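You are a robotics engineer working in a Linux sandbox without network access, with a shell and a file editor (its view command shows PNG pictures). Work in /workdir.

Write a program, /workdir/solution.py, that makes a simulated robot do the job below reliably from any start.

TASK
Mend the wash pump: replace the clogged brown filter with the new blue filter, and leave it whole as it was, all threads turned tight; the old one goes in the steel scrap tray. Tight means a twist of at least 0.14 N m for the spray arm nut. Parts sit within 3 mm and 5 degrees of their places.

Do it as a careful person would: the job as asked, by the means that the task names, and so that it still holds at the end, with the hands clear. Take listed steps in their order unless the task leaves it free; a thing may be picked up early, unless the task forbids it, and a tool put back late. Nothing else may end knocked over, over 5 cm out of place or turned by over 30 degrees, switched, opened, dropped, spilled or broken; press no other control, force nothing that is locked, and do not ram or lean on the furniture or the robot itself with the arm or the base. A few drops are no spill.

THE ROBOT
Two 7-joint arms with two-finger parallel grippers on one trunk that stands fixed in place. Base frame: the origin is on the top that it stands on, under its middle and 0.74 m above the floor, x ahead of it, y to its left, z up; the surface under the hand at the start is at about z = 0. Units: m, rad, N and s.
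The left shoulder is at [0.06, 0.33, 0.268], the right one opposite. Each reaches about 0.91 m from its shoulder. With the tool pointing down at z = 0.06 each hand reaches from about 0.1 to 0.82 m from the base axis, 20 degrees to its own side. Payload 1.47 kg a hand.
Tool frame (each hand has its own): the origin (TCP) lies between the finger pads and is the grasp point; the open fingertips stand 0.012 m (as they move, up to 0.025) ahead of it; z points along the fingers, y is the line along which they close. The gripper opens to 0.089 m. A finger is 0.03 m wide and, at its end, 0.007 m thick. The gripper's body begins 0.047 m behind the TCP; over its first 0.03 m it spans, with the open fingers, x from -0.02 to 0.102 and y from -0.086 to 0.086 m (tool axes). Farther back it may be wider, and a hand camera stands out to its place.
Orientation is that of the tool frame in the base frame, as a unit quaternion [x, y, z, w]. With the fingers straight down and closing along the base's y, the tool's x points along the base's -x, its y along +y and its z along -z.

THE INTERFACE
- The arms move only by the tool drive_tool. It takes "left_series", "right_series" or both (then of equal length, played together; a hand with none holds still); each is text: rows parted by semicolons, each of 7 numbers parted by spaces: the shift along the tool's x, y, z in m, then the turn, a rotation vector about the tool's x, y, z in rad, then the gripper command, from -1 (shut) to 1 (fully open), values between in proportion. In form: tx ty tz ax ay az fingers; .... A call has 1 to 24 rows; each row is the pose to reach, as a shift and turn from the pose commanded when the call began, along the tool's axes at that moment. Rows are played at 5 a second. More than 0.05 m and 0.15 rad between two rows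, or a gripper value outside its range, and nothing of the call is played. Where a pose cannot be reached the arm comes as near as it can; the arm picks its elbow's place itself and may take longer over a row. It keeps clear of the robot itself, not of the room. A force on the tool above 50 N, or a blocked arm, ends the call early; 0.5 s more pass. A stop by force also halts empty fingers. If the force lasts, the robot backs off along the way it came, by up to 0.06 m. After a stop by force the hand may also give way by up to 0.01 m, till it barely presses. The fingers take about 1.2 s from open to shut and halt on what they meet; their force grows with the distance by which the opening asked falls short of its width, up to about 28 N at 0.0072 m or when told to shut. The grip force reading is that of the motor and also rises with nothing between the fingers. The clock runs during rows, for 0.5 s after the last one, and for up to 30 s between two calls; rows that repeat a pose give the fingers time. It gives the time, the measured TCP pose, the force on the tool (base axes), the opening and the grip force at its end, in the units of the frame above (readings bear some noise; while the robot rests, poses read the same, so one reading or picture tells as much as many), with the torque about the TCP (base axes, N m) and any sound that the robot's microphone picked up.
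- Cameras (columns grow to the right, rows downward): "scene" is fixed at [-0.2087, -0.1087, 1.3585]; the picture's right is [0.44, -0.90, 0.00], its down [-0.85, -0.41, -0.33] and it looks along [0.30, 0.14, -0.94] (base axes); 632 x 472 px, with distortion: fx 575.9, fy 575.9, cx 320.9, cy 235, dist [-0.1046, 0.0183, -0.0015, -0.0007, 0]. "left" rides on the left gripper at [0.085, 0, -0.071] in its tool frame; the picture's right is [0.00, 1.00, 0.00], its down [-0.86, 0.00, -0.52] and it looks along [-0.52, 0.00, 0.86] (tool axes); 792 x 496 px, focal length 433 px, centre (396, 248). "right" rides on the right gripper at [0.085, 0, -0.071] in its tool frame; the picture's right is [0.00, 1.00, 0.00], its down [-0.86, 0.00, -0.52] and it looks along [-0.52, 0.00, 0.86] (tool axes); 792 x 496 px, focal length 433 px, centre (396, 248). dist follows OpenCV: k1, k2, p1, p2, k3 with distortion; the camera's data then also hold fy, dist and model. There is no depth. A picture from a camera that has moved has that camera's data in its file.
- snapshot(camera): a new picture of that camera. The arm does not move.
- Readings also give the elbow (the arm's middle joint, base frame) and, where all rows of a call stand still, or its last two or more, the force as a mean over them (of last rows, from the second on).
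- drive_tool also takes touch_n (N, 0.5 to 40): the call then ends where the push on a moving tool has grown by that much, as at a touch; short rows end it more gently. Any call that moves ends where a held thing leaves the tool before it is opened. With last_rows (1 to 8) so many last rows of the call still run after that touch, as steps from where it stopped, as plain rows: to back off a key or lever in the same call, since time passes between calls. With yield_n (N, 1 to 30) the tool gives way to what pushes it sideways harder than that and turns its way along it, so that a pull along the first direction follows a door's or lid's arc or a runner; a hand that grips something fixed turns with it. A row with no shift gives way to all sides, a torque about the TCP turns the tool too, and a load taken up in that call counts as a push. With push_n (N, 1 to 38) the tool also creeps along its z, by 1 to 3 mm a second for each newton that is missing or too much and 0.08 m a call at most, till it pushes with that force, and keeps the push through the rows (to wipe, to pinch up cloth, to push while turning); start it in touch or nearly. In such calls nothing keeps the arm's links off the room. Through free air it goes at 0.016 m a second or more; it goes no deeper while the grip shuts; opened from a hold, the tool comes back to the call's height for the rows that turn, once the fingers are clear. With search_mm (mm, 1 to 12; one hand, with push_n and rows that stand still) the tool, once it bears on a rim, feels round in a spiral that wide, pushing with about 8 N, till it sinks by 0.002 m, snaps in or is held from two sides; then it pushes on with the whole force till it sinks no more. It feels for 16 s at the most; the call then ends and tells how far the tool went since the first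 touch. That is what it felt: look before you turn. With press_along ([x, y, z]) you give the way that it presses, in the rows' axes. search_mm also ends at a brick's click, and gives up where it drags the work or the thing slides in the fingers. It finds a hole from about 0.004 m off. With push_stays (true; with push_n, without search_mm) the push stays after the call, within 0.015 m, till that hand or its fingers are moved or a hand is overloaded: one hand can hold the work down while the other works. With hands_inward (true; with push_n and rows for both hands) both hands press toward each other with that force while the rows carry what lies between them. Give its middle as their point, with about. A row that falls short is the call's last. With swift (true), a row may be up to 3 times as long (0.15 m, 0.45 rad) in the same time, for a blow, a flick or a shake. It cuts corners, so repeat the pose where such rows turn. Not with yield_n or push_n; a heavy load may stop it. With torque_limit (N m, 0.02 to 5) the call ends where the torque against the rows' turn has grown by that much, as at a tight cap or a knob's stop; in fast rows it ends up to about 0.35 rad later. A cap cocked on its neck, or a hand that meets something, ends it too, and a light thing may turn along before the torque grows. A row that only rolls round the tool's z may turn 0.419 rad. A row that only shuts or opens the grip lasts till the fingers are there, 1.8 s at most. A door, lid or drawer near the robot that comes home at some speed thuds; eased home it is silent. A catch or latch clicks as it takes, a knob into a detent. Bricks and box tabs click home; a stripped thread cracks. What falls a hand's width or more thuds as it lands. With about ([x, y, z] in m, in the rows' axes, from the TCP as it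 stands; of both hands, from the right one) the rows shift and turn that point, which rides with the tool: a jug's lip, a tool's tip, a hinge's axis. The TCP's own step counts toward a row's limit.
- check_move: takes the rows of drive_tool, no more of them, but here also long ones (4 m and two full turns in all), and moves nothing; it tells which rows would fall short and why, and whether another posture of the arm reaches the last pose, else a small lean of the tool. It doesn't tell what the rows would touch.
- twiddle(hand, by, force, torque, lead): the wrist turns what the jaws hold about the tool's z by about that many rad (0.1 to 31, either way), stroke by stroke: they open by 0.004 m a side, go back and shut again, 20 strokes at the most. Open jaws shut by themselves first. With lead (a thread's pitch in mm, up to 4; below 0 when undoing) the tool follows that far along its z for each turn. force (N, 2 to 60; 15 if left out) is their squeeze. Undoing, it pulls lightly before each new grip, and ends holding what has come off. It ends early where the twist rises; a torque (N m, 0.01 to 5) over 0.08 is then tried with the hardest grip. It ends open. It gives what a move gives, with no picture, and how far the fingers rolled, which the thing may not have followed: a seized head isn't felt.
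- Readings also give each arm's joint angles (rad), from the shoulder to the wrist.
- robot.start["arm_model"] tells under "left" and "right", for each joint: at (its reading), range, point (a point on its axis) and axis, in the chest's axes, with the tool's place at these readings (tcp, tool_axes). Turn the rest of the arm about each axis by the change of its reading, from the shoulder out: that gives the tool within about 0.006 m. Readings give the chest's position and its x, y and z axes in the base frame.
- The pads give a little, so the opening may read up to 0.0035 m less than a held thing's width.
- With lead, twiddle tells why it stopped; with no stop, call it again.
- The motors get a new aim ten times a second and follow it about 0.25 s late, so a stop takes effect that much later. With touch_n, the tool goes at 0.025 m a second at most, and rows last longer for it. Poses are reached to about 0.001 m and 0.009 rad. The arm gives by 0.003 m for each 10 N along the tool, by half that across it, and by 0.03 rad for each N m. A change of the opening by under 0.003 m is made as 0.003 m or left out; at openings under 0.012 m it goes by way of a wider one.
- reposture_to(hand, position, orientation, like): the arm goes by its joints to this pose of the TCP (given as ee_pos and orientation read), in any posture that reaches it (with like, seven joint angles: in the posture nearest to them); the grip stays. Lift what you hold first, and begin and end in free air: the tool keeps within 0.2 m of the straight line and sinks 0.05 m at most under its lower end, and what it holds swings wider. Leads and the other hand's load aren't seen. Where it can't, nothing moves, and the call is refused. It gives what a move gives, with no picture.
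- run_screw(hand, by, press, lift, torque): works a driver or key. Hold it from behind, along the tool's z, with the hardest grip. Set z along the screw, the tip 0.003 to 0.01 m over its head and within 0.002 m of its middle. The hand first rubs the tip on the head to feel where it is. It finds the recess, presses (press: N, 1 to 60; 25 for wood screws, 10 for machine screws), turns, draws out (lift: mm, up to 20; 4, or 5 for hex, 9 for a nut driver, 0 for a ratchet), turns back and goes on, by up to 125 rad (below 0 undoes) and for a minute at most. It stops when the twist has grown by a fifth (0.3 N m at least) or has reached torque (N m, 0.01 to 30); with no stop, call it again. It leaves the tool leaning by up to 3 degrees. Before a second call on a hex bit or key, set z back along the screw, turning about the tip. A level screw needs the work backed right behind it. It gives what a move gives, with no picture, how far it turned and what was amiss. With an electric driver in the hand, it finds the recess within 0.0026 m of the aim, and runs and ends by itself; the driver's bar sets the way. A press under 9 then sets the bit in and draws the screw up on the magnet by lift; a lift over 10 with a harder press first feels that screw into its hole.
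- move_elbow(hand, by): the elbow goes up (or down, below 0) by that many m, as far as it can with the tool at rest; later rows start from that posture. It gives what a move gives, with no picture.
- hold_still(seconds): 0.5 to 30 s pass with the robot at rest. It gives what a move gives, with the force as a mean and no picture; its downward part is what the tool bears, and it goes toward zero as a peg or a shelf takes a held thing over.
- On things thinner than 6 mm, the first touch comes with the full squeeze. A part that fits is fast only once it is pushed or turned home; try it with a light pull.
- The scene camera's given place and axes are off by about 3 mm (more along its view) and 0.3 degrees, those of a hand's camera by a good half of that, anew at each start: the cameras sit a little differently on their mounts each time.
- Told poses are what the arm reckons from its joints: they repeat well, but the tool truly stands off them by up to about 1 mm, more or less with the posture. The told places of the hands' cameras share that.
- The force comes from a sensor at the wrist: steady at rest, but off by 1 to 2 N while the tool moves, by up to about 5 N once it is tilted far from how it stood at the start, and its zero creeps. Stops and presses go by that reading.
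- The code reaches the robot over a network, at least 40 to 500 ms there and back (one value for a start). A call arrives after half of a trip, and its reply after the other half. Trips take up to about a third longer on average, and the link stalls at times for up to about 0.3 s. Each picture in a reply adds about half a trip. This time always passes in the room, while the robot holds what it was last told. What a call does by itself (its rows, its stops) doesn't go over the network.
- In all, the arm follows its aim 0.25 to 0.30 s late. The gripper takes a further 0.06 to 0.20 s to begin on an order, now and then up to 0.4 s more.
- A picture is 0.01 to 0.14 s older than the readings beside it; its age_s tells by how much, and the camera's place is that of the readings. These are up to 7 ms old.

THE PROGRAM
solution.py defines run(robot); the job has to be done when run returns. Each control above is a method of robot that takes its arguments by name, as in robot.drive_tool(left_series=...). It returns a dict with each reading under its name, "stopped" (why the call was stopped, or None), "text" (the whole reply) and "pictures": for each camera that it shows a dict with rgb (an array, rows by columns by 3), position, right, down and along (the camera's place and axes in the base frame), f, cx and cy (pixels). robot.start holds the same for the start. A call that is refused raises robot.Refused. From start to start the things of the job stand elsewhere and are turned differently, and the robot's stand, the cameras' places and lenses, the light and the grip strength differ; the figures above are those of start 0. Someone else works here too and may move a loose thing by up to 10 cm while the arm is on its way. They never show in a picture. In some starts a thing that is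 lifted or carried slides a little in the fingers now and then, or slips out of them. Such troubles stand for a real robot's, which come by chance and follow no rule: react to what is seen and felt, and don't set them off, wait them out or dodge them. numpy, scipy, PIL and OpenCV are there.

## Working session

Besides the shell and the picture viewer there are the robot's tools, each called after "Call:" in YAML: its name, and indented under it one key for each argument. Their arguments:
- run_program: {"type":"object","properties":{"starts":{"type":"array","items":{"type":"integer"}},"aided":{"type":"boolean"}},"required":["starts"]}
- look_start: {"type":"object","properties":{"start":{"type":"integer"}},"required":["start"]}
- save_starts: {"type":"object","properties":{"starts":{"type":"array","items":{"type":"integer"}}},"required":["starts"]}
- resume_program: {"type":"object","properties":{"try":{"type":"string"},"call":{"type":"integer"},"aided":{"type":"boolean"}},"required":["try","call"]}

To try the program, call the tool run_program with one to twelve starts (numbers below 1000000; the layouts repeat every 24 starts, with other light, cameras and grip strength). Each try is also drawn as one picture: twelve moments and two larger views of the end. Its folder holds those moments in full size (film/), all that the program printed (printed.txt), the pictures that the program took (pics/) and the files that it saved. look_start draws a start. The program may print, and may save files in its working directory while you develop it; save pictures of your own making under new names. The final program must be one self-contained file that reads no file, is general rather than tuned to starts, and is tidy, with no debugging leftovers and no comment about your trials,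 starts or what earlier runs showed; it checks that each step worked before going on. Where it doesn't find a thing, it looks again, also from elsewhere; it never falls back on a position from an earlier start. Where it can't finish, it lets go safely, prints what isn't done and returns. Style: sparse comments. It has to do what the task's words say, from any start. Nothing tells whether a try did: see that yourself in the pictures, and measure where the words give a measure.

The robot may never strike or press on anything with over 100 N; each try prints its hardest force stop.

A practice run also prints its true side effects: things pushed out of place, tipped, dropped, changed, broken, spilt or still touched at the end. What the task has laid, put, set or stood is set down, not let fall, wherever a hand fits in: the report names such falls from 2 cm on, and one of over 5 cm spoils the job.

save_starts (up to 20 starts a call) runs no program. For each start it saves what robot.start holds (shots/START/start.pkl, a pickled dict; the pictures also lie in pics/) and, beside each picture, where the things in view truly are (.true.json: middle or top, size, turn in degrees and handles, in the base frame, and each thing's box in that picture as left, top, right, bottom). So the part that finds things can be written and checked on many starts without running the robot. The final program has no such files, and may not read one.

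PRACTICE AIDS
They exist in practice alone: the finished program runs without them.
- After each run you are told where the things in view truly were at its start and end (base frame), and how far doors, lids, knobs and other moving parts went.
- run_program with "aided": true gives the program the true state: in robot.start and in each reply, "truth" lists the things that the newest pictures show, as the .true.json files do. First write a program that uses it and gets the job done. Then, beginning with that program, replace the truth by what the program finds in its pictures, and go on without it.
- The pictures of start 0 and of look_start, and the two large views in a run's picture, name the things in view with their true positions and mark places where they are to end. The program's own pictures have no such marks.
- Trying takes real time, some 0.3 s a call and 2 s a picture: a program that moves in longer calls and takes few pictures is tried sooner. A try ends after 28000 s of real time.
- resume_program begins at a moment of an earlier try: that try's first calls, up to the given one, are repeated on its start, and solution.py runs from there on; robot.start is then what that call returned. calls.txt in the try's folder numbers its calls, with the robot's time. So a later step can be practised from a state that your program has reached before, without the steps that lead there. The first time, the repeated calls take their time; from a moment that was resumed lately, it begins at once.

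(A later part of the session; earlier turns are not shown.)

```bash
cd /workdir/dev && ls && cat build.sh && cat m1_base.py m2_hand.py
```

```text
aided.py
base0.py
build.sh
cal.pkl
data.py
e1.py
e2.py
e3.py
e4.py
e5.py
e6.py
e7.py
e8.py
kin.py
m1_base.py
m2_hand.py
m3_plan.py
m4_see.py
m5_scene.py
m6_job.py
mont.py
mounts.pkl
spy.py
t0.py
t1.py
t2.py
t3.py
t4.py
t5.py
t6.py
t7.py
vis.py
cd /workdir/dev
python - "$1" <<'P'
import sys
parts=[open(f).read().strip('\n') for f in ('m1_base.py','m2_hand.py','m3_plan.py','m4_see.py','m5_scene.py','m6_job.py')]
s='\n\n\n'.join(parts)+'\n'
if sys.argv[1]=='dev': s+=open('spy.py').read()
open('/workdir/solution.py','w').write(s)
compile(s,'solution.py','exec')
P
wc -l /workdir/solution.py
"""Replaces the wash pump's filter: nut off, spray arm off, filters swapped, all put back and tightened."""
from contextlib import suppress
from dataclasses import dataclass

import cv2
import numpy as np
from scipy.spatial.transform import Rotation

UP = np.array([0.0, 0.0, 1.0])
FULL_OPENING = 0.0887

NUT, ARM, OLD, NEW = "nut", "spray arm", "brown filter", "blue filter"
PUMP, TRAY, LEAFLET = "pump", "tray", "leaflet"


@dataclass(frozen=True)
class Part:
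    width: float    # across the hub that is gripped
    height: float
    radius: float   # greatest reach from the axis
    grip: float     # height of the grasp point over the underside
    seat: float     # height of the underside on the pump


PARTS = {
    NUT: Part(0.038, 0.020, 0.019, 0.026, 0.100),
    ARM: Part(0.042, 0.022, 0.120, 0.026, 0.076),
    OLD: Part(0.040, 0.030, 0.065, 0.033, 0.046),
    NEW: Part(0.040, 0.030, 0.065, 0.033, 0.046),
}
DECK, STUD_TOP, PITCH = 0.050, 0.113, 0.00175
TRAY_HALF, TRAY_RIM, TRAY_FLOOR = 0.095, 0.022, 0.004
LEAFLET_HALF, LEAFLET_FOOT, LEAFLET_RIDGE, LEAFLET_TOP = 0.21, 0.0965, 0.045, 0.265


class Trouble(Exception):
    """A step didn't work out."""


def wrap(angle):
    return (angle + np.pi) % (2 * np.pi) - np.pi


def turn(vector):
    return Rotation.from_rotvec(vector).as_matrix()


def rotvec(matrix):
    return Rotation.from_matrix(matrix).as_rotvec()


def unit(vector):
    return vector / np.linalg.norm(vector)


def swing(a, b):
    """The shortest rotation that takes the unit vector a to b."""
    axis = np.cross(a, b)
    sine = np.linalg.norm(axis)
    if sine < 1e-9:
        return np.eye(3) if a @ b > 0 else turn([np.pi, 0, 0])
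    return turn(axis / sine * np.arctan2(sine, a @ b))


def ring(radius, z, count, start=0.0, end=2 * np.pi):
    a = start + (np.arange(count) + 0.5) * (end - start) / count
    return np.c_[radius * np.cos(a), radius * np.sin(a), np.full(count, z)]


@dataclass(frozen=True)
class Pose:
    """A frame. A thing's origin is the middle of its underside, its x lies along its length."""
    p: np.ndarray
    R: np.ndarray

    @staticmethod
    def flat(x, y, z=0.0, yaw=0.0):
        return Pose(np.array([x, y, z], float), turn(yaw * UP))

    @staticmethod
    def tool(p, heading, lean=0.0):
        """Fingers down, camera towards heading; lean tips the fingers away from the camera's side."""
        return Pose(np.array(p, float), turn(heading * UP) @ np.diag([1.0, -1.0, -1.0]) @ turn([0, -lean, 0]))

    def __matmul__(self, other):
        return Pose(self.p + self.R @ other.p, self.R @ other.R)

    def inverse(self):
        return Pose(-self.R.T @ self.p, self.R.T)

    def apply(self, points):
        return points @ self.R.T + self.p

    def shifted(self, by):
        return Pose(self.p + by, self.R)

    def at_height(self, z):
        return self.shifted((z - self.p[2]) * UP)

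    @property
    def yaw(self):
        return np.arctan2(self.R[1, 0], self.R[0, 0])

    @property
    def tilt(self):
        return np.arccos(np.clip(self.R[2, 2], -1, 1))


def apart(a, b):
    return np.linalg.norm(a.p[:2] - b.p[:2])


class Hand:
    """One arm, moved by poses in the base frame."""

    def __init__(self, robot, side):
        self.robot, self.side = robot, side
        self.reading = robot.start
        self.shoulder = np.add(robot.start["arm_model"][side]["point"][0], robot.start["chest position"])
        self.opening = FULL_OPENING

    def read(self, name):
        return np.array(self.reading[f"{self.side}_{name}"], float)

    @property
    def pose(self):
        return Pose(self.read("ee_pos"), Rotation.from_quat(self.read("orientation")).as_matrix())

    @property
    def width(self):
        return float(self.read("gripper_width"))

    def polar(self, pose):
        """Radius, azimuth, heading off the radius (about the last joint's angle) and the tool's lean."""
        d = pose.p[:2] - self.shoulder[:2]
        azimuth = np.arctan2(d[1], d[0])
        heading = np.arctan2(-pose.R[1, 1], -pose.R[0, 1]) - np.pi / 2
        lean = rotvec(Pose.tool(pose.p, heading).R.T @ pose.R)
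        return np.hypot(*d), azimuth, wrap(heading - azimuth), lean

    def reaches(self, pose, roll_limit=2.3):
        flange = pose.p - 0.247 * pose.R[:, 2] - self.shoulder
        along = flange @ pose.R[:, 2]
        across = np.sqrt(max(flange @ flange - along ** 2, 0.0))
        _, azimuth, roll, _ = self.polar(pose)
        return 0.141 < np.hypot(along, across - 0.076) < 0.61 and abs(roll) <= roll_limit and abs(azimuth) < 2.4

    def series(self, rows):
        fingers = 2 * self.opening / FULL_OPENING - 1
        text = ";".join(" ".join(f"{v:.5f}" for v in (*row, fingers)) for row in rows)
        return {f"{self.side}_series": text}

    def rows_to(self, poses):
        back = self.pose.inverse()
        return [np.r_[rel.p, rotvec(rel.R)] for rel in (back @ pose for pose in poses)]

    def play(self, rows, **options):
        self.reading = self.robot.drive_tool(**self.series(rows), **options)
        return self.reading["stopped"]

    def follow(self, waypoints, step=0.03, **options):
        """Goes through the waypoints; returns why it was stopped, or None."""
        todo = list(waypoints)
        while todo:
            poses, last = [], self.pose
            while todo and len(poses) < 24:
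                shift, spin = todo[0].p - last.p, rotvec(last.R.T @ todo[0].R)
                count = max(1, np.ceil(max(np.linalg.norm(shift) / step, np.linalg.norm(spin) / 0.13)))
                last = Pose(last.p + shift / count, last.R @ turn(spin / count))
                poses.append(last)
                if count == 1:
                    todo.pop(0)
            if self.play(self.rows_to(poses), **options):
                return self.reading["stopped"]
        return None

    def error(self, goal):
        return np.linalg.norm(self.pose.p - goal.p), np.linalg.norm(rotvec(self.pose.R.T @ goal.R))

    def settle(self, goal, within=0.0006):
        for _ in range(3):
            shift, spin = self.error(goal)
            if shift < within and spin < 12 * within:
                return
            if shift > 0.02 or spin > 0.1:
                break
            self.follow([goal])
        if self.error(goal)[0] > max(0.003, within):
            raise Trouble(f"the {self.side} hand fell short of its pose")

    def can_follow(self, waypoints):
        picks = np.unique(np.linspace(0, len(waypoints) - 1, 12).round().astype(int))
        reply = self.robot.check_move(**self.series(self.rows_to([waypoints[i] for i in picks])))
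        return "fall short" not in reply["text"]

    def feel_to(self, goal, force, step=0.005):
        """Moves slowly to the goal; True if it met something first."""
        return bool(self.follow([goal], step, touch_n=force))

    def roll(self, angle, feed=0.0, step=0.4, **options):
        count = int(np.ceil(abs(angle) / step))
        return self.play([np.array([0, 0, feed, 0, 0, angle]) * k / count for k in range(1, count + 1)], **options)

    def set_opening(self, opening):
        self.opening = min(opening, FULL_OPENING)
        self.play([np.zeros(6)])

    def feel_for_hole(self):
        self.play([np.zeros(6)], push_n=6, search_mm=4, press_along=list(-self.pose.R[2]))

    def raise_elbow(self):
        self.reading = self.robot.move_elbow(hand=self.side, by=0.2)

    def reposture(self, pose, like):
        orientation = Rotation.from_matrix(pose.R).as_quat()
        self.reading = self.robot.reposture_to(hand=self.side, position=list(pose.p), orientation=list(orientation),
                                               like=like)

    def rest(self, seconds=0.5):
        self.reading = self.robot.hold_still(seconds=seconds)
```

```bash
cd /workdir/dev && cat m3_plan.py m4_see.py
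```

```text
def gripper_outline(opening):
    """Points on the gripper's lower and outer faces, in the tool frame."""
    half = opening / 2
    profile = [(half + 0.007, 0.023), (half, 0.023), (half + 0.013, 0.0), (half + 0.022, -0.02),
               (half + 0.042, -0.047), (half + 0.042, -0.08)]
    fingers = [(x, side * y, z) for y, z in profile for side in (-1, 1) for x in (-0.016, 0.016)]
    camera = [(x, y, z) for x, z in ((0.03, -0.047), (0.065, -0.047), (0.102, -0.047), (0.112, -0.085))
              for y in (-0.022, 0.022)]
    return np.vstack([fingers, camera, ring(0.05, -0.08, 8), ring(0.07, -0.2, 8)])


def part_outline(name):
    if name == ARM:
        return np.array([(x, y, 0.0) for x in np.linspace(-0.12, 0.12, 11) for y in (-0.012, 0.012)])
    radius = PARTS[name].radius
    return np.vstack([ring(radius, 0, 16 if radius > 0.03 else 6), ring(radius / 2, 0, 7), np.zeros((1, 3))])


class Terrain:
    """The things on the table and the robot's own feet, as heights that the hand has to stay above."""
    WALL = 9.0

    def __init__(self, things, shoulders, skip=()):
        self.things = {name: pose for name, pose in things.items() if name not in skip}
        self.shoulders = shoulders

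    def height(self, points, margin):
        x, y = points[..., 0], points[..., 1]
        top = np.zeros(x.shape)

        def raise_to(inside, z):
            np.maximum(top, np.where(inside, z, 0.0), out=top)

        for shoulder in self.shoulders:
            radius = np.hypot(x - shoulder[0], y - shoulder[1])
            raise_to(radius < 0.064 + margin, 0.03)
            raise_to(radius < 0.048 + margin, self.WALL)
        raise_to((x < 0.08 + margin) & (abs(y) < 0.045 + margin), 0.16)
        raise_to((x < 0.035 + margin) & (abs(y) < 0.035 + margin), self.WALL)
        for name, pose in self.things.items():
            cos, sin = np.cos(pose.yaw), np.sin(pose.yaw)
            u = (x - pose.p[0]) * cos + (y - pose.p[1]) * sin
            v = (y - pose.p[1]) * cos - (x - pose.p[0]) * sin
            radius = np.hypot(u, v) - margin
            if name == PUMP:
                raise_to((abs(u) < 0.098 + margin) & (abs(v) < 0.082 + margin), DECK)
                raise_to((u < 0.146 + margin) & (u > -0.128 - margin) & (abs(v) < 0.04 + margin), DECK)
                raise_to(radius < 0.012, STUD_TOP)
            elif name == TRAY:
                extent = np.maximum(abs(u), abs(v))
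                raise_to(extent < TRAY_HALF, TRAY_FLOOR)
                raise_to(abs(extent - TRAY_HALF + 0.004) < 0.004 + margin, TRAY_RIM)
            elif name == LEAFLET:
                slack = margin + 0.01
                front = (v + LEAFLET_FOOT + slack) / (LEAFLET_FOOT + LEAFLET_RIDGE)
                back = (LEAFLET_FOOT + slack - v) / (LEAFLET_FOOT - LEAFLET_RIDGE)
                slope = np.minimum(np.minimum(front, back), 1.0)
                raise_to((abs(u) < LEAFLET_HALF + slack) & (slope > 0), LEAFLET_TOP * slope + 0.01)
            else:
                part = PARTS[name]
                rise = pose.p[2] + max(0.0, pose.R[2, 2]) * part.height + part.radius * np.sin(pose.tilt)
                raise_to(radius < part.width / 2, rise)
                if name == ARM:
                    raise_to((abs(u) < part.radius + margin) & (abs(v) < 0.013 + margin), rise)
                else:
                    raise_to(radius < part.radius, rise - (0.02 if name != NUT and pose.tilt < 0.2 else 0))
        return top

    def headroom(self, points, margin):
        """By how much the lowest of the points clears what is under it."""
        return (points[..., 2] - self.height(points, margin)).min(axis=-1)


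def arch(along, floor):
    """The lowest line without dips that stays on or above floor."""
    hull = []
    for point in zip(along, floor):
        while len(hull) > 1 and ((hull[-1][0] - hull[-2][0]) * (point[1] - hull[-2][1])
                                 >= (hull[-1][1] - hull[-2][1]) * (point[0] - hull[-2][0])):
            hull.pop()
        hull.append(point)
    return np.interp(along, *np.transpose(hull))


def plan_routes(hand, start, goal, outline, terrain, margin=0.012, clearance=0.015):
    """Paths round the hand's shoulder that clear the terrain, the lowest and shortest first."""
    (r0, a0, roll0, lean0), (r1, a1, roll1, lean1) = hand.polar(start), hand.polar(goal)
    length = np.hypot(r1 - r0, (a1 - a0) * (r0 + r1) / 2) + 0.1 * abs(a1 + roll1 - a0 - roll0)
    along = np.linspace(0, 1, int(length / 0.012) + 3)
    routes = []
    for bow in (0.0, -0.03, 0.03, -0.06, 0.07) if length > 0.1 else (0.0,):
        for early in (1.0, 0.5, 2.0) if abs(roll1 - roll0) > 0.5 else (1.0,):
            poses = []
            for t in along:
                radius, azimuth = r0 + (r1 - r0) * t + bow * np.sin(np.pi * t), a0 + (a1 - a0) * t
                s = t ** early if early >= 1 else 1 - (1 - t) ** (1 / early)
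                p = hand.shoulder * [1, 1, 0] + radius * np.array([np.cos(azimuth), np.sin(azimuth), 0])
                pose = Pose.tool(p, azimuth + roll0 + (roll1 - roll0) * s)
                poses.append(Pose(p, pose.R @ turn(lean0 + (lean1 - lean0) * t)))
            floor = clearance - terrain.headroom(np.array([pose.apply(outline) for pose in poses]), margin)
            if floor[1:-1].max() > 0.42:
                continue
            floor[0], floor[-1] = max(start.p[2], floor[1]), max(goal.p[2], floor[-2])
            heights = arch(along, floor)
            while heights.max() < 0.42 and not all(hand.reaches(pose.at_height(z), np.pi)
                                                   for pose, z in zip(poses[1:-1], heights[1:-1])):
                heights = heights + 0.02
            if heights.max() < 0.43:
                path = [pose.at_height(z) for pose, z in zip(poses, heights)]
                routes.append((heights.max() + heights.mean() + 0.2 * abs(bow) + 0.002 * (early != 1), path))
    return [thin_out(path) + [goal] for _, path in sorted(routes, key=lambda route: route[0])]


def thin_out(path):
    kept = [path[0]]
    for pose, following in zip(path[1:], path[2:]):
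        if (np.linalg.norm(following.p - kept[-1].p) > 0.029
                or np.linalg.norm(rotvec(kept[-1].R.T @ following.R)) > 0.125):
            kept.append(pose)
    return kept + [path[-1]]


BRIGHT = np.array([1, 1, 1]) / 3
BLUE = np.array([-0.6, 0, 0.6])
NOT_GREEN = np.array([1.0, -2.0, 1.0])


@dataclass(frozen=True)
class Edge:
    """A line on a thing, across which a mix of the log colours rises from outside to inside."""
    points: np.ndarray
    normals: np.ndarray
    colour: np.ndarray
    drop: float = 0.0   # on the side that faces the camera, the outline lies this much lower

    def seen_from(self, eye):
        facing = np.einsum("ij,ij->i", eye - self.points, self.normals) > 0
        return self.points - np.outer(facing, self.drop * UP)


def circle(radius, z, count, colour, drop=0.0, centres=((0, 0),), arcs=((0, 2 * np.pi),)):
    normals = np.vstack([ring(1, 0, count, *arc) for arc in arcs])
    points = np.vstack([radius * normals + [x, y, z] for x, y in centres])
    return Edge(points, np.tile(normals, (len(centres), 1)), colour, drop)


def lines(segments, count, colour, drop=0.0):
    """Straight edges, each with the inside on its left as seen from above."""
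    t = (np.arange(count)[:, None] + 0.5) / count
    ends = np.array(segments, float)
    normals = [unit(np.cross(b - a, UP)) for a, b in ends]
    return Edge(np.vstack([a + t * (b - a) for a, b in ends]), np.repeat(normals, count, axis=0), colour, drop)


def both_ways(*segments):
    return [*segments, *(np.multiply(segment, [-1, -1, 1]) for segment in segments)]


def rectangle(x, y, z, corner):
    return both_ways([(x, corner - y, z), (x, y - corner, z)], [(x - corner, y, z), (corner - x, y, z)])


def leaflet_edges():
    w, foot, ridge, top = LEAFLET_HALF, -LEAFLET_FOOT, LEAFLET_RIDGE, LEAFLET_TOP
    edges = [lines([[(-w, foot, 0), (w, foot, 0)]], 60, NOT_GREEN)]
    for z in (0.02, 0.06, 0.10):
        y = foot + (ridge - foot) * z / top
        step = 0.02 * np.array([0, (ridge - foot) / top, 1])
        sides = [[[w, y, z] - step, [w, y, z] + step], [[-w, y, z] + step, [-w, y, z] - step]]
        edges.append(lines(sides, 10, NOT_GREEN + 0.5 * BRIGHT))
    return edges


SCREWS = [(x, y) for x in (-0.086, 0.086) for y in (-0.068, 0.068)]
EDGES = {
    NUT: [circle(0.0183, 0.0175, 32, 0.6 * NOT_GREEN - BRIGHT, 0.0175)],
    ARM: [lines(both_ways([(0.022, -0.0129, 0.014), (0.113, -0.0099, 0.014)],
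                          [(0.113, 0.0099, 0.014), (0.022, 0.0129, 0.014)]), 10, BRIGHT + 0.6 * NOT_GREEN),
          circle(0.0212, 0.0207, 8, BRIGHT + 0.6 * NOT_GREEN, arcs=((1.0, 2.14), (-2.14, -1.0))),
          circle(0.0117, 0.021, 24, -BRIGHT)],
    OLD: [circle(0.0659, 0.005, 56, -1.5 * BLUE, 0.004), circle(0.0604, 0.0045, 24, BLUE - 0.5 * BRIGHT)],
    NEW: [circle(0.0656, 0.0047, 48, 0.15 * BRIGHT + BLUE, 0.005), circle(0.0604, 0.0037, 32, -BLUE),
          circle(0.0198, 0.029, 24, BLUE, 0.0265)],
    PUMP: [lines(rectangle(0.0988, 0.0813, 0.047, 0.012), 10, NOT_GREEN - 0.4 * BRIGHT),
           circle(0.0038, 0.051, 10, BRIGHT, centres=SCREWS), circle(0.069, 0.0503, 32, -BRIGHT)],
    TRAY: [lines(rectangle(TRAY_HALF, TRAY_HALF, TRAY_RIM, 0.012), 16, NOT_GREEN)],
    LEAFLET: leaflet_edges(),
}


def cylinder(radius, z0, z1):
    return np.vstack([ring(radius, z0, 16), ring(radius, z1, 16)])


def box(xs, ys, zs):
    return np.array([(x, y, z) for x in xs for y in ys for z in zs], float)


FILTER_SOLIDS = [cylinder(0.065, 0, 0.005), cylinder(0.020, 0, 0.030)]
SOLIDS = {
    NUT: [cylinder(0.019, 0, 0.020)],
    ARM: [cylinder(0.021, 0, 0.022), box((-0.12, 0.12), (-0.012, 0.012), (0.005, 0.016))],
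    OLD: FILTER_SOLIDS,
    NEW: FILTER_SOLIDS,
    PUMP: [box((-0.097, 0.097), (-0.08, 0.08), (0, 0.045)), cylinder(0.007, 0, STUD_TOP)],
    TRAY: [],
    LEAFLET: [np.array([(x, y, z) for x in (-LEAFLET_HALF, LEAFLET_HALF)
                        for y, z in ((-LEAFLET_FOOT, 0), (LEAFLET_RIDGE, LEAFLET_TOP), (LEAFLET_FOOT, 0))])],
}


def finger_solids(opening):
    half = opening / 2
    reach = 0.024 - 0.012 * (opening / FULL_OPENING) ** 2
    return [np.vstack([box((-0.015, 0.015), (side * half, side * (half + 0.007)), [reach]),
                       box((-0.016, 0.016), (side * half, side * (half + 0.016)), [-0.045])]) for side in (-1, 1)]


def nudged(pose, step):
    return Pose(pose.p + step[:3], turn(step[3:]) @ pose.R)


class View:
    """A picture of a hand's camera. The solids (convex point sets) are what rides with that hand."""

    def __init__(self, picture, solids=(), mount=np.zeros(6)):
        self.image = np.log(cv2.GaussianBlur(picture["rgb"].astype(np.float32), (0, 0), 0.8) + 25)
        axes = Rotation.from_matrix(np.column_stack([picture[k] for k in ("right", "down", "along")]))
        self.told = Pose(np.array(picture["position"], float), axes.as_matrix())
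        self.f, self.centre = picture["f"], np.array([picture["cx"], picture["cy"]])
        self.solids = list(solids)
        self.set_mount(mount)

    def set_mount(self, mount):
        self.camera = self.told @ Pose(mount[:3], turn(mount[3:]))

    def project(self, points):
        q = (points - self.camera.p) @ self.camera.R
        return self.f * q[..., :2] / np.maximum(q[..., 2:], 0.005) + self.centre

    def clear(self, solids, z):
        """The pixels in which none of the solids hides what lies at height z."""
        mask = np.zeros(self.image.shape[:2], np.float32)
        mask[4:-4, 4:-4] = 1
        for points in (*solids, *self.solids):
            if points[:, 2].max() > z + 0.002:
                above = np.c_[points[:, :2], np.maximum(points[:, 2], z)]
                cv2.fillConvexPoly(mask, cv2.convexHull(self.project(above).astype(np.int32)), 0)
        return cv2.erode(mask, np.ones((5, 5), np.uint8))

    @staticmethod
    def sample(image, pixels, border=cv2.BORDER_CONSTANT):
        return cv2.remap(image, pixels.astype(np.float32), None, cv2.INTER_LINEAR, borderMode=border)

    def colours(self, points, solids):
        """The log colours at level points, and which of the points are in sight."""
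        pixels = self.project(points).reshape(len(points), -1, 2)
        return self.sample(self.image, pixels), self.sample(self.clear(solids, points[..., 2].max()), pixels) > 0.99

    def slopes(self, edge, z, grid, cell, solids):
        """Squashed colour gradients on a level grid, and where that grid is seen."""
        distance = max(self.camera.p[2] - z, 0.05)
        feature = cv2.GaussianBlur(self.image @ edge.colour.astype(np.float32), (0, 0), 0.35 * cell * self.f / distance)
        field, seen = np.zeros(grid.shape[:2] + (2,), np.float32), np.zeros(grid.shape[:2], np.float32)
        for level, side in ((z, 1), (z - edge.drop, -1)) if edge.drop else ((z, 0),):
            pixels = self.project(grid + level * UP)
            clear = self.sample(self.clear(solids, level), pixels) > 0.99
            slope = np.dstack(np.gradient(self.sample(feature, pixels, cv2.BORDER_REPLICATE)))
            valid = clear & (side * np.einsum("ijk,ijk->ij", slope, (self.camera.p - grid)[..., :2]) >= 0)
            field += slope * (valid / (np.linalg.norm(slope, axis=2) + 0.06))[..., None]
            seen = np.maximum(seen, clear)
        return field, seen

    def match(self, edges, pose, solids, reach):
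        """For the visible edge points: their place on the thing, the pixel found, the normal and the strength."""
        found, eye = [], pose.inverse().apply(self.camera.p)
        for edge in edges:
            local = edge.seen_from(eye)
            points = pose.apply(local)
            pixels = self.project(points)
            tangent = self.project(pose.apply(local + 1e-4 * np.cross(UP, edge.normals))) - pixels
            tangent /= np.linalg.norm(tangent, axis=1, keepdims=True) + 1e-12
            normal = np.c_[-tangent[:, 1], tangent[:, 0]]
            span = int(np.clip(reach * self.f / np.linalg.norm(eye), 2, 30)) + 1
            steps = np.arange(-span - 1, span + 2)
            line = pixels[:, None] + steps[:, None] * normal[:, None]
            profile = sum(self.sample(self.image, line + k * tangent[:, None]) for k in (-1.5, 0, 1.5)) @ edge.colour / 3
            rise = profile[:, :-2] - profile[:, 2:]
            peak = (rise[:, 1:-1] >= rise[:, :-2]) & (rise[:, 1:-1] > rise[:, 2:])
            worth = np.tanh(rise[:, 1:-1] / 0.3) * peak * (1 - 0.5 * (steps[2:-2] / span) ** 2)
            best = worth.argmax(axis=1) + 1
            a, b, c = (rise[np.arange(len(best)), best + k] for k in (-1, 0, 1))
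            offset = steps[best + 1] + np.clip(0.5 * (a - c) / np.minimum(a - 2 * b + c, -1e-9), -0.5, 0.5)
            strength = np.clip((b - 0.03) / 0.09, 0, 1) * (worth.max(axis=1) > 0)
            seen = self.sample(self.clear(solids, points[:, 2].max()), pixels[:, None])[:, 0] > 0.99
            found.append(np.c_[local, pixels + offset[:, None] * normal, normal, strength][seen])
        return np.vstack(found)

    def misfit(self, found, pose):
        return np.einsum("ij,ij->i", self.project(pose.apply(found[:, :3])) - found[:, 3:5], found[:, 5:7])


def solve(misfit, weights, x, spread, scale):
    """Robust least squares for x, which is expected within spread of zero. Gives x and its uncertainty."""
    for _ in range(5):
        r = misfit(x)
        jacobian = np.column_stack([(misfit(x + 1e-6 * e) - r) / 1e-6 for e in np.eye(len(x))])
        weighted = jacobian.T * (weights / (1 + (r / scale) ** 2) ** 2)
        normal = weighted @ jacobian + np.diag(spread ** -2.0)
        x = x - np.linalg.solve(normal, weighted @ r + x / spread ** 2)
    return x, np.sqrt(np.diag(np.linalg.inv(normal)))


@dataclass(frozen=True)
class Sighting:
    pose: Pose
    support: float   # the share of the visible outline that shows an edge where it should
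    seen: float      # visible outline, in whole outlines
    doubt: float     # uncertainty of the place, m


def freedom(name, level=0.02, rise=1e-5, tilt=1e-5):
    return np.array([level, level, rise, tilt, tilt, 1e-5 if name in (NUT, OLD, NEW) else 0.2])


def fit(name, pose, views, solids, reach=0.005, slack=0.0008, **limits):
    """Moves a thing's outline from pose onto the edges in the views."""
    edges, step, spread = EDGES[name], np.zeros(6), freedom(name, **limits)
    pixel = np.mean([np.linalg.norm(view.camera.p - pose.p) / view.f for view in views])
    for width in (reach, reach, reach / 2 + slack, 3 * slack, 2 * slack):
        found = [view.match(edges, nudged(pose, step), solids, width) for view in views]
        weights = np.concatenate([f[:, 7] for f in found])

        def misfit(x):
            moved = nudged(pose, x)
            return np.concatenate([view.misfit(f, moved) for view, f in zip(views, found)])

        step, doubt = solve(misfit, weights, step, spread, max(width / pixel, 1.5) if width > 2 * slack else max(slack / pixel, 1.5))
    support = weights @ (abs(misfit(step)) < 1.4 * max(slack / pixel, 1.5)) / (len(weights) + 4)
    return Sighting(nudged(pose, step), support, len(weights) / sum(len(e.points) for e in edges), np.hypot(*doubt[:2]))


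def calibrate(things, names, views, solids_without):
    """How the hand's camera truly sits on its mount, from views of the same things with the wrist turned."""
    spread = np.r_[[0.002] * 3, [0.004] * 3, np.ravel([freedom(name) for name in names])]
    x = np.zeros(len(spread))

    def posed(x):
        for view in views:
            view.set_mount(x[:6])
        return {name: nudged(things[name], step) for name, step in zip(names, x[6:].reshape(-1, 6))}

    def misfit(x):
        poses = posed(x)
        return np.concatenate([view.misfit(f, poses[name]) for name, view, f in found])

    for reach, scale in ((0.006, 12), (0.003, 4), (0.0015, 1.5)):
        found = [(name, view, view.match(EDGES[name], pose, solids_without(name), reach))
                 for name, pose in posed(x).items() for view in views]
        x, _ = solve(misfit, np.concatenate([f[:, 7] for *_, f in found]) / 16, x, spread, scale)
    return x[:6]


SEARCH = {NUT: (0.002, 1), ARM: (0.003, 45), OLD: (0.002, 1), NEW: (0.002, 1),
          PUMP: (0.003, 45), TRAY: (0.004, 30), LEAFLET: (0.008, 90)}


def candidates(name, z, views, solids, low, high, count=8):
    """The likeliest level poses of a thing with its underside at z, between two corners."""
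    cell, headings = SEARCH[name]
    half = int(max(np.linalg.norm(edge.points[:, :2], axis=1).max() for edge in EDGES[name]) / cell) + 2
    xs, ys = (np.arange(a - half * cell, b + half * cell, cell) for a, b in zip(low, high))
    grid = np.dstack([*np.meshgrid(xs, ys, indexing="ij"), np.zeros((len(xs), len(ys)))])
    maps = []
    for edge in EDGES[name]:
        fields, seens = zip(*(view.slopes(edge, z + edge.points[:, 2].mean(), grid, cell, solids) for view in views))
        share = 1 / np.maximum(sum(seens), 1)
        maps.append((*np.moveaxis(sum(fields) * share[..., None], 2, 0), sum(seens) * share))
    best, best_yaw = -1.0, 0.0
    whole = sum(len(edge.points) for edge in EDGES[name])
    for yaw in np.arange(headings) / headings * {LEAFLET: 2, TRAY: 0.5}.get(name, 1) * np.pi:
        spin, sums = turn(yaw * UP), np.zeros((3, len(xs) - 2 * half, len(ys) - 2 * half), np.float32)
        for edge, layers in zip(EDGES[name], maps):
            cells = np.rint(edge.points @ spin.T / cell).astype(int) + half
            for (i, j, _), (nx, ny, _) in zip(cells, edge.normals @ spin.T):
                window = np.s_[i:i + sums.shape[1], j:j + sums.shape[2]]
                for total, layer, factor in zip(sums, layers, (-nx, -ny, 1)):
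                    total += np.float32(factor) * layer[window]
        score = (sums[0] + sums[1]) / (sums[2] + 0.5 * whole)
        best_yaw = np.where(score > best, yaw, best_yaw)
        best = np.maximum(best, score)
    peaks = np.argwhere(best >= cv2.dilate(best, np.ones((7, 7), np.uint8)))
    peaks = peaks[np.argsort(-best[tuple(peaks.T)])[:count]]
    return [Pose.flat(xs[i + half], ys[j + half], z, best_yaw[i, j]) for i, j in peaks]
```

```bash
cd /workdir/dev && cat m5_scene.py
```

```text
class Scene:
    """Where the things are, as far as the working hand's camera has shown."""
    SUPPORT = {NUT: 0.42, ARM: 0.5, OLD: 0.33, NEW: 0.45, PUMP: 0.42, TRAY: 0.42, LEAFLET: 0.35}
    LOW, HIGH = np.array([-0.1, -0.45]), np.array([0.75, 0.85])
    CELL = 0.01

    def __init__(self, robot, hand, shoulders):
        self.robot, self.hand, self.shoulders = robot, hand, shoulders
        self.things = {}
        self.held, self.in_hand = None, None
        self.mount = np.zeros(6)
        axes = (np.arange(low, high, self.CELL) for low, high in zip(self.LOW, self.HIGH))
        self.cells = np.stack(np.meshgrid(*axes, [0.0], indexing="ij"), axis=-1)[:, :, 0]
        self.bare = np.zeros(self.cells.shape[:2], bool)

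    def terrain(self, *skip):
        return Terrain(self.things, self.shoulders, (self.held, *skip))

    def solids(self, *skip):
        feet = [solid + shoulder * [1, 1, 0] for shoulder in self.shoulders
                for solid in (cylinder(0.05, 0, 0.28), cylinder(0.064, 0, 0.015))]
        mast = box((-0.04, 0.08), (-0.045, 0.045), (0, 0.16))
        return [*feet, mast, *(pose.apply(solid) for name, pose in self.things.items()
                               if name not in (self.held, *skip) for solid in SOLIDS[name])]

    def on_post(self, name):
        pose = self.things.get(name)
        return pose is not None and name in PARTS and apart(pose, self.things[PUMP]) < 0.008

    def in_tray(self, name):
        place = (self.things[TRAY].inverse() @ self.things[name]).p
        return abs(place[:2]).max() < TRAY_HALF - PARTS[name].radius and place[2] < 0.012

    def update(self, name, pose):
        if name in self.things and name in (ARM, PUMP, TRAY):
            period = np.pi / 2 if name == TRAY else np.pi
            pose = pose @ Pose.flat(0, 0, 0, period * np.round(wrap(self.things[name].yaw - pose.yaw) / period))
        if name == PUMP and PUMP in self.things:
            change = pose @ self.things[PUMP].inverse()
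            self.things.update({part: change @ self.things[part] for part in PARTS if self.on_post(part)})
        self.things[name] = pose

    def look(self):
        tool, side = self.hand.pose, self.hand.side
        picture = self.robot.snapshot(camera=side)["pictures"][side]
        view = View(picture, [tool.apply(solid) for solid in finger_solids(self.hand.width)], self.mount)
        if self.held:
            self.measure_grip(view)
            view.solids += [(tool @ self.in_hand).apply(solid) for solid in SOLIDS[self.held]]
        return view

    def measure_grip(self, view):
        """Follows a part that slides or tips in the fingers. Of the dark nut only the height shows."""
        tool = self.hand.pose
        limits = dict(level=1e-5, rise=0.005) if self.held == NUT else dict(level=0.003, rise=0.005, tilt=0.05)
        best = max((fit(self.held, (tool @ self.in_hand).shifted(-slide * UP), [view], [], 0.003, **limits)
                    for slide in (0, 0.005, 0.010, 0.015)), key=lambda sighting: sighting.support)
        if best.support > 0.8 * self.SUPPORT[self.held]:
            self.in_hand = tool.inverse() @ best.pose

    def believes(self, name, sighting, views):
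        if sighting.support < self.SUPPORT[name] or sighting.seen < 0.18 or sighting.doubt > 0.002:
            return False
        if name not in (OLD, NEW):
            return True
        rim = sighting.pose.apply(ring(0.0625, 0.005, 48))
        tints = np.concatenate([colours[seen] @ BLUE for colours, seen in
                                (view.colours(rim, self.solids(OLD, NEW)) for view in views)])
        return np.mean(tints * (1 if name == NEW else -1) > 0.08) > 0.5 if len(tints) else False

    def confirm(self, name, views, keep=True, reach=0.005, **limits):
        """Whether the thing shows about where it is thought to be; if so, its pose is refined."""
        sighting = fit(name, self.things[name], views, self.solids(name), reach, **limits)
        believed = self.believes(name, sighting, views)
        if believed and keep:
            self.update(name, sighting.pose)
        return believed

    def search(self, name, views, near=None):
        """Looks for a thing that stands level on the table or, if it is a part, sits on the post."""
        carried = [part for part in PARTS if name == PUMP and self.on_post(part)]
        solids = self.solids(name, *carried)
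        low, high = (self.LOW, self.HIGH) if near is None else (near.p[:2] - 0.16, near.p[:2] + 0.16)
        guesses = candidates(name, 0.0, views, solids, low, high)
        if name in PARTS:
            axis = self.things[PUMP].p[:2]
            heights = (PARTS[name].seat, STUD_TOP - 0.003) if name == NUT else (PARTS[name].seat,)
            guesses += [guess for z in heights for guess in candidates(name, z, views, solids, axis, axis + 0.001, 1)]
        return self.accept(name, [fit(name, guess, views, solids, 0.01, 0.0015 if name in PARTS else 0.003)
                                  for guess in guesses], views)

    def accept(self, name, sightings, views):
        others = self.terrain(name, *PARTS)
        believed = [s for s in sightings if s.seen > 0.55 and self.believes(name, s, views)
                    and others.height(s.pose.p, -0.015) < s.pose.p[2] + 0.03]
        if believed:
            self.update(name, max(believed, key=lambda s: s.support * min(s.seen, 1.5)).pose)
        return bool(believed)

    def calibrate(self, views):
        self.mount = calibrate(self.things, [PUMP, NUT], views, self.solids)
        for view in views:
            view.set_mount(self.mount)

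    def mark_bare(self, views):
        """Notes where the green table top itself has been seen."""
        for view in views:
            colours, seen = view.colours(self.cells, self.solids())
            self.bare |= seen & (colours @ NOT_GREEN < -0.12)

    def bare_share(self, points):
        index = np.rint((points[..., :2] - self.LOW) / self.CELL).astype(int)
        index = np.clip(index, 0, np.array(self.bare.shape) - 1)
        return self.bare[index[..., 0], index[..., 1]].mean(axis=-1)
```

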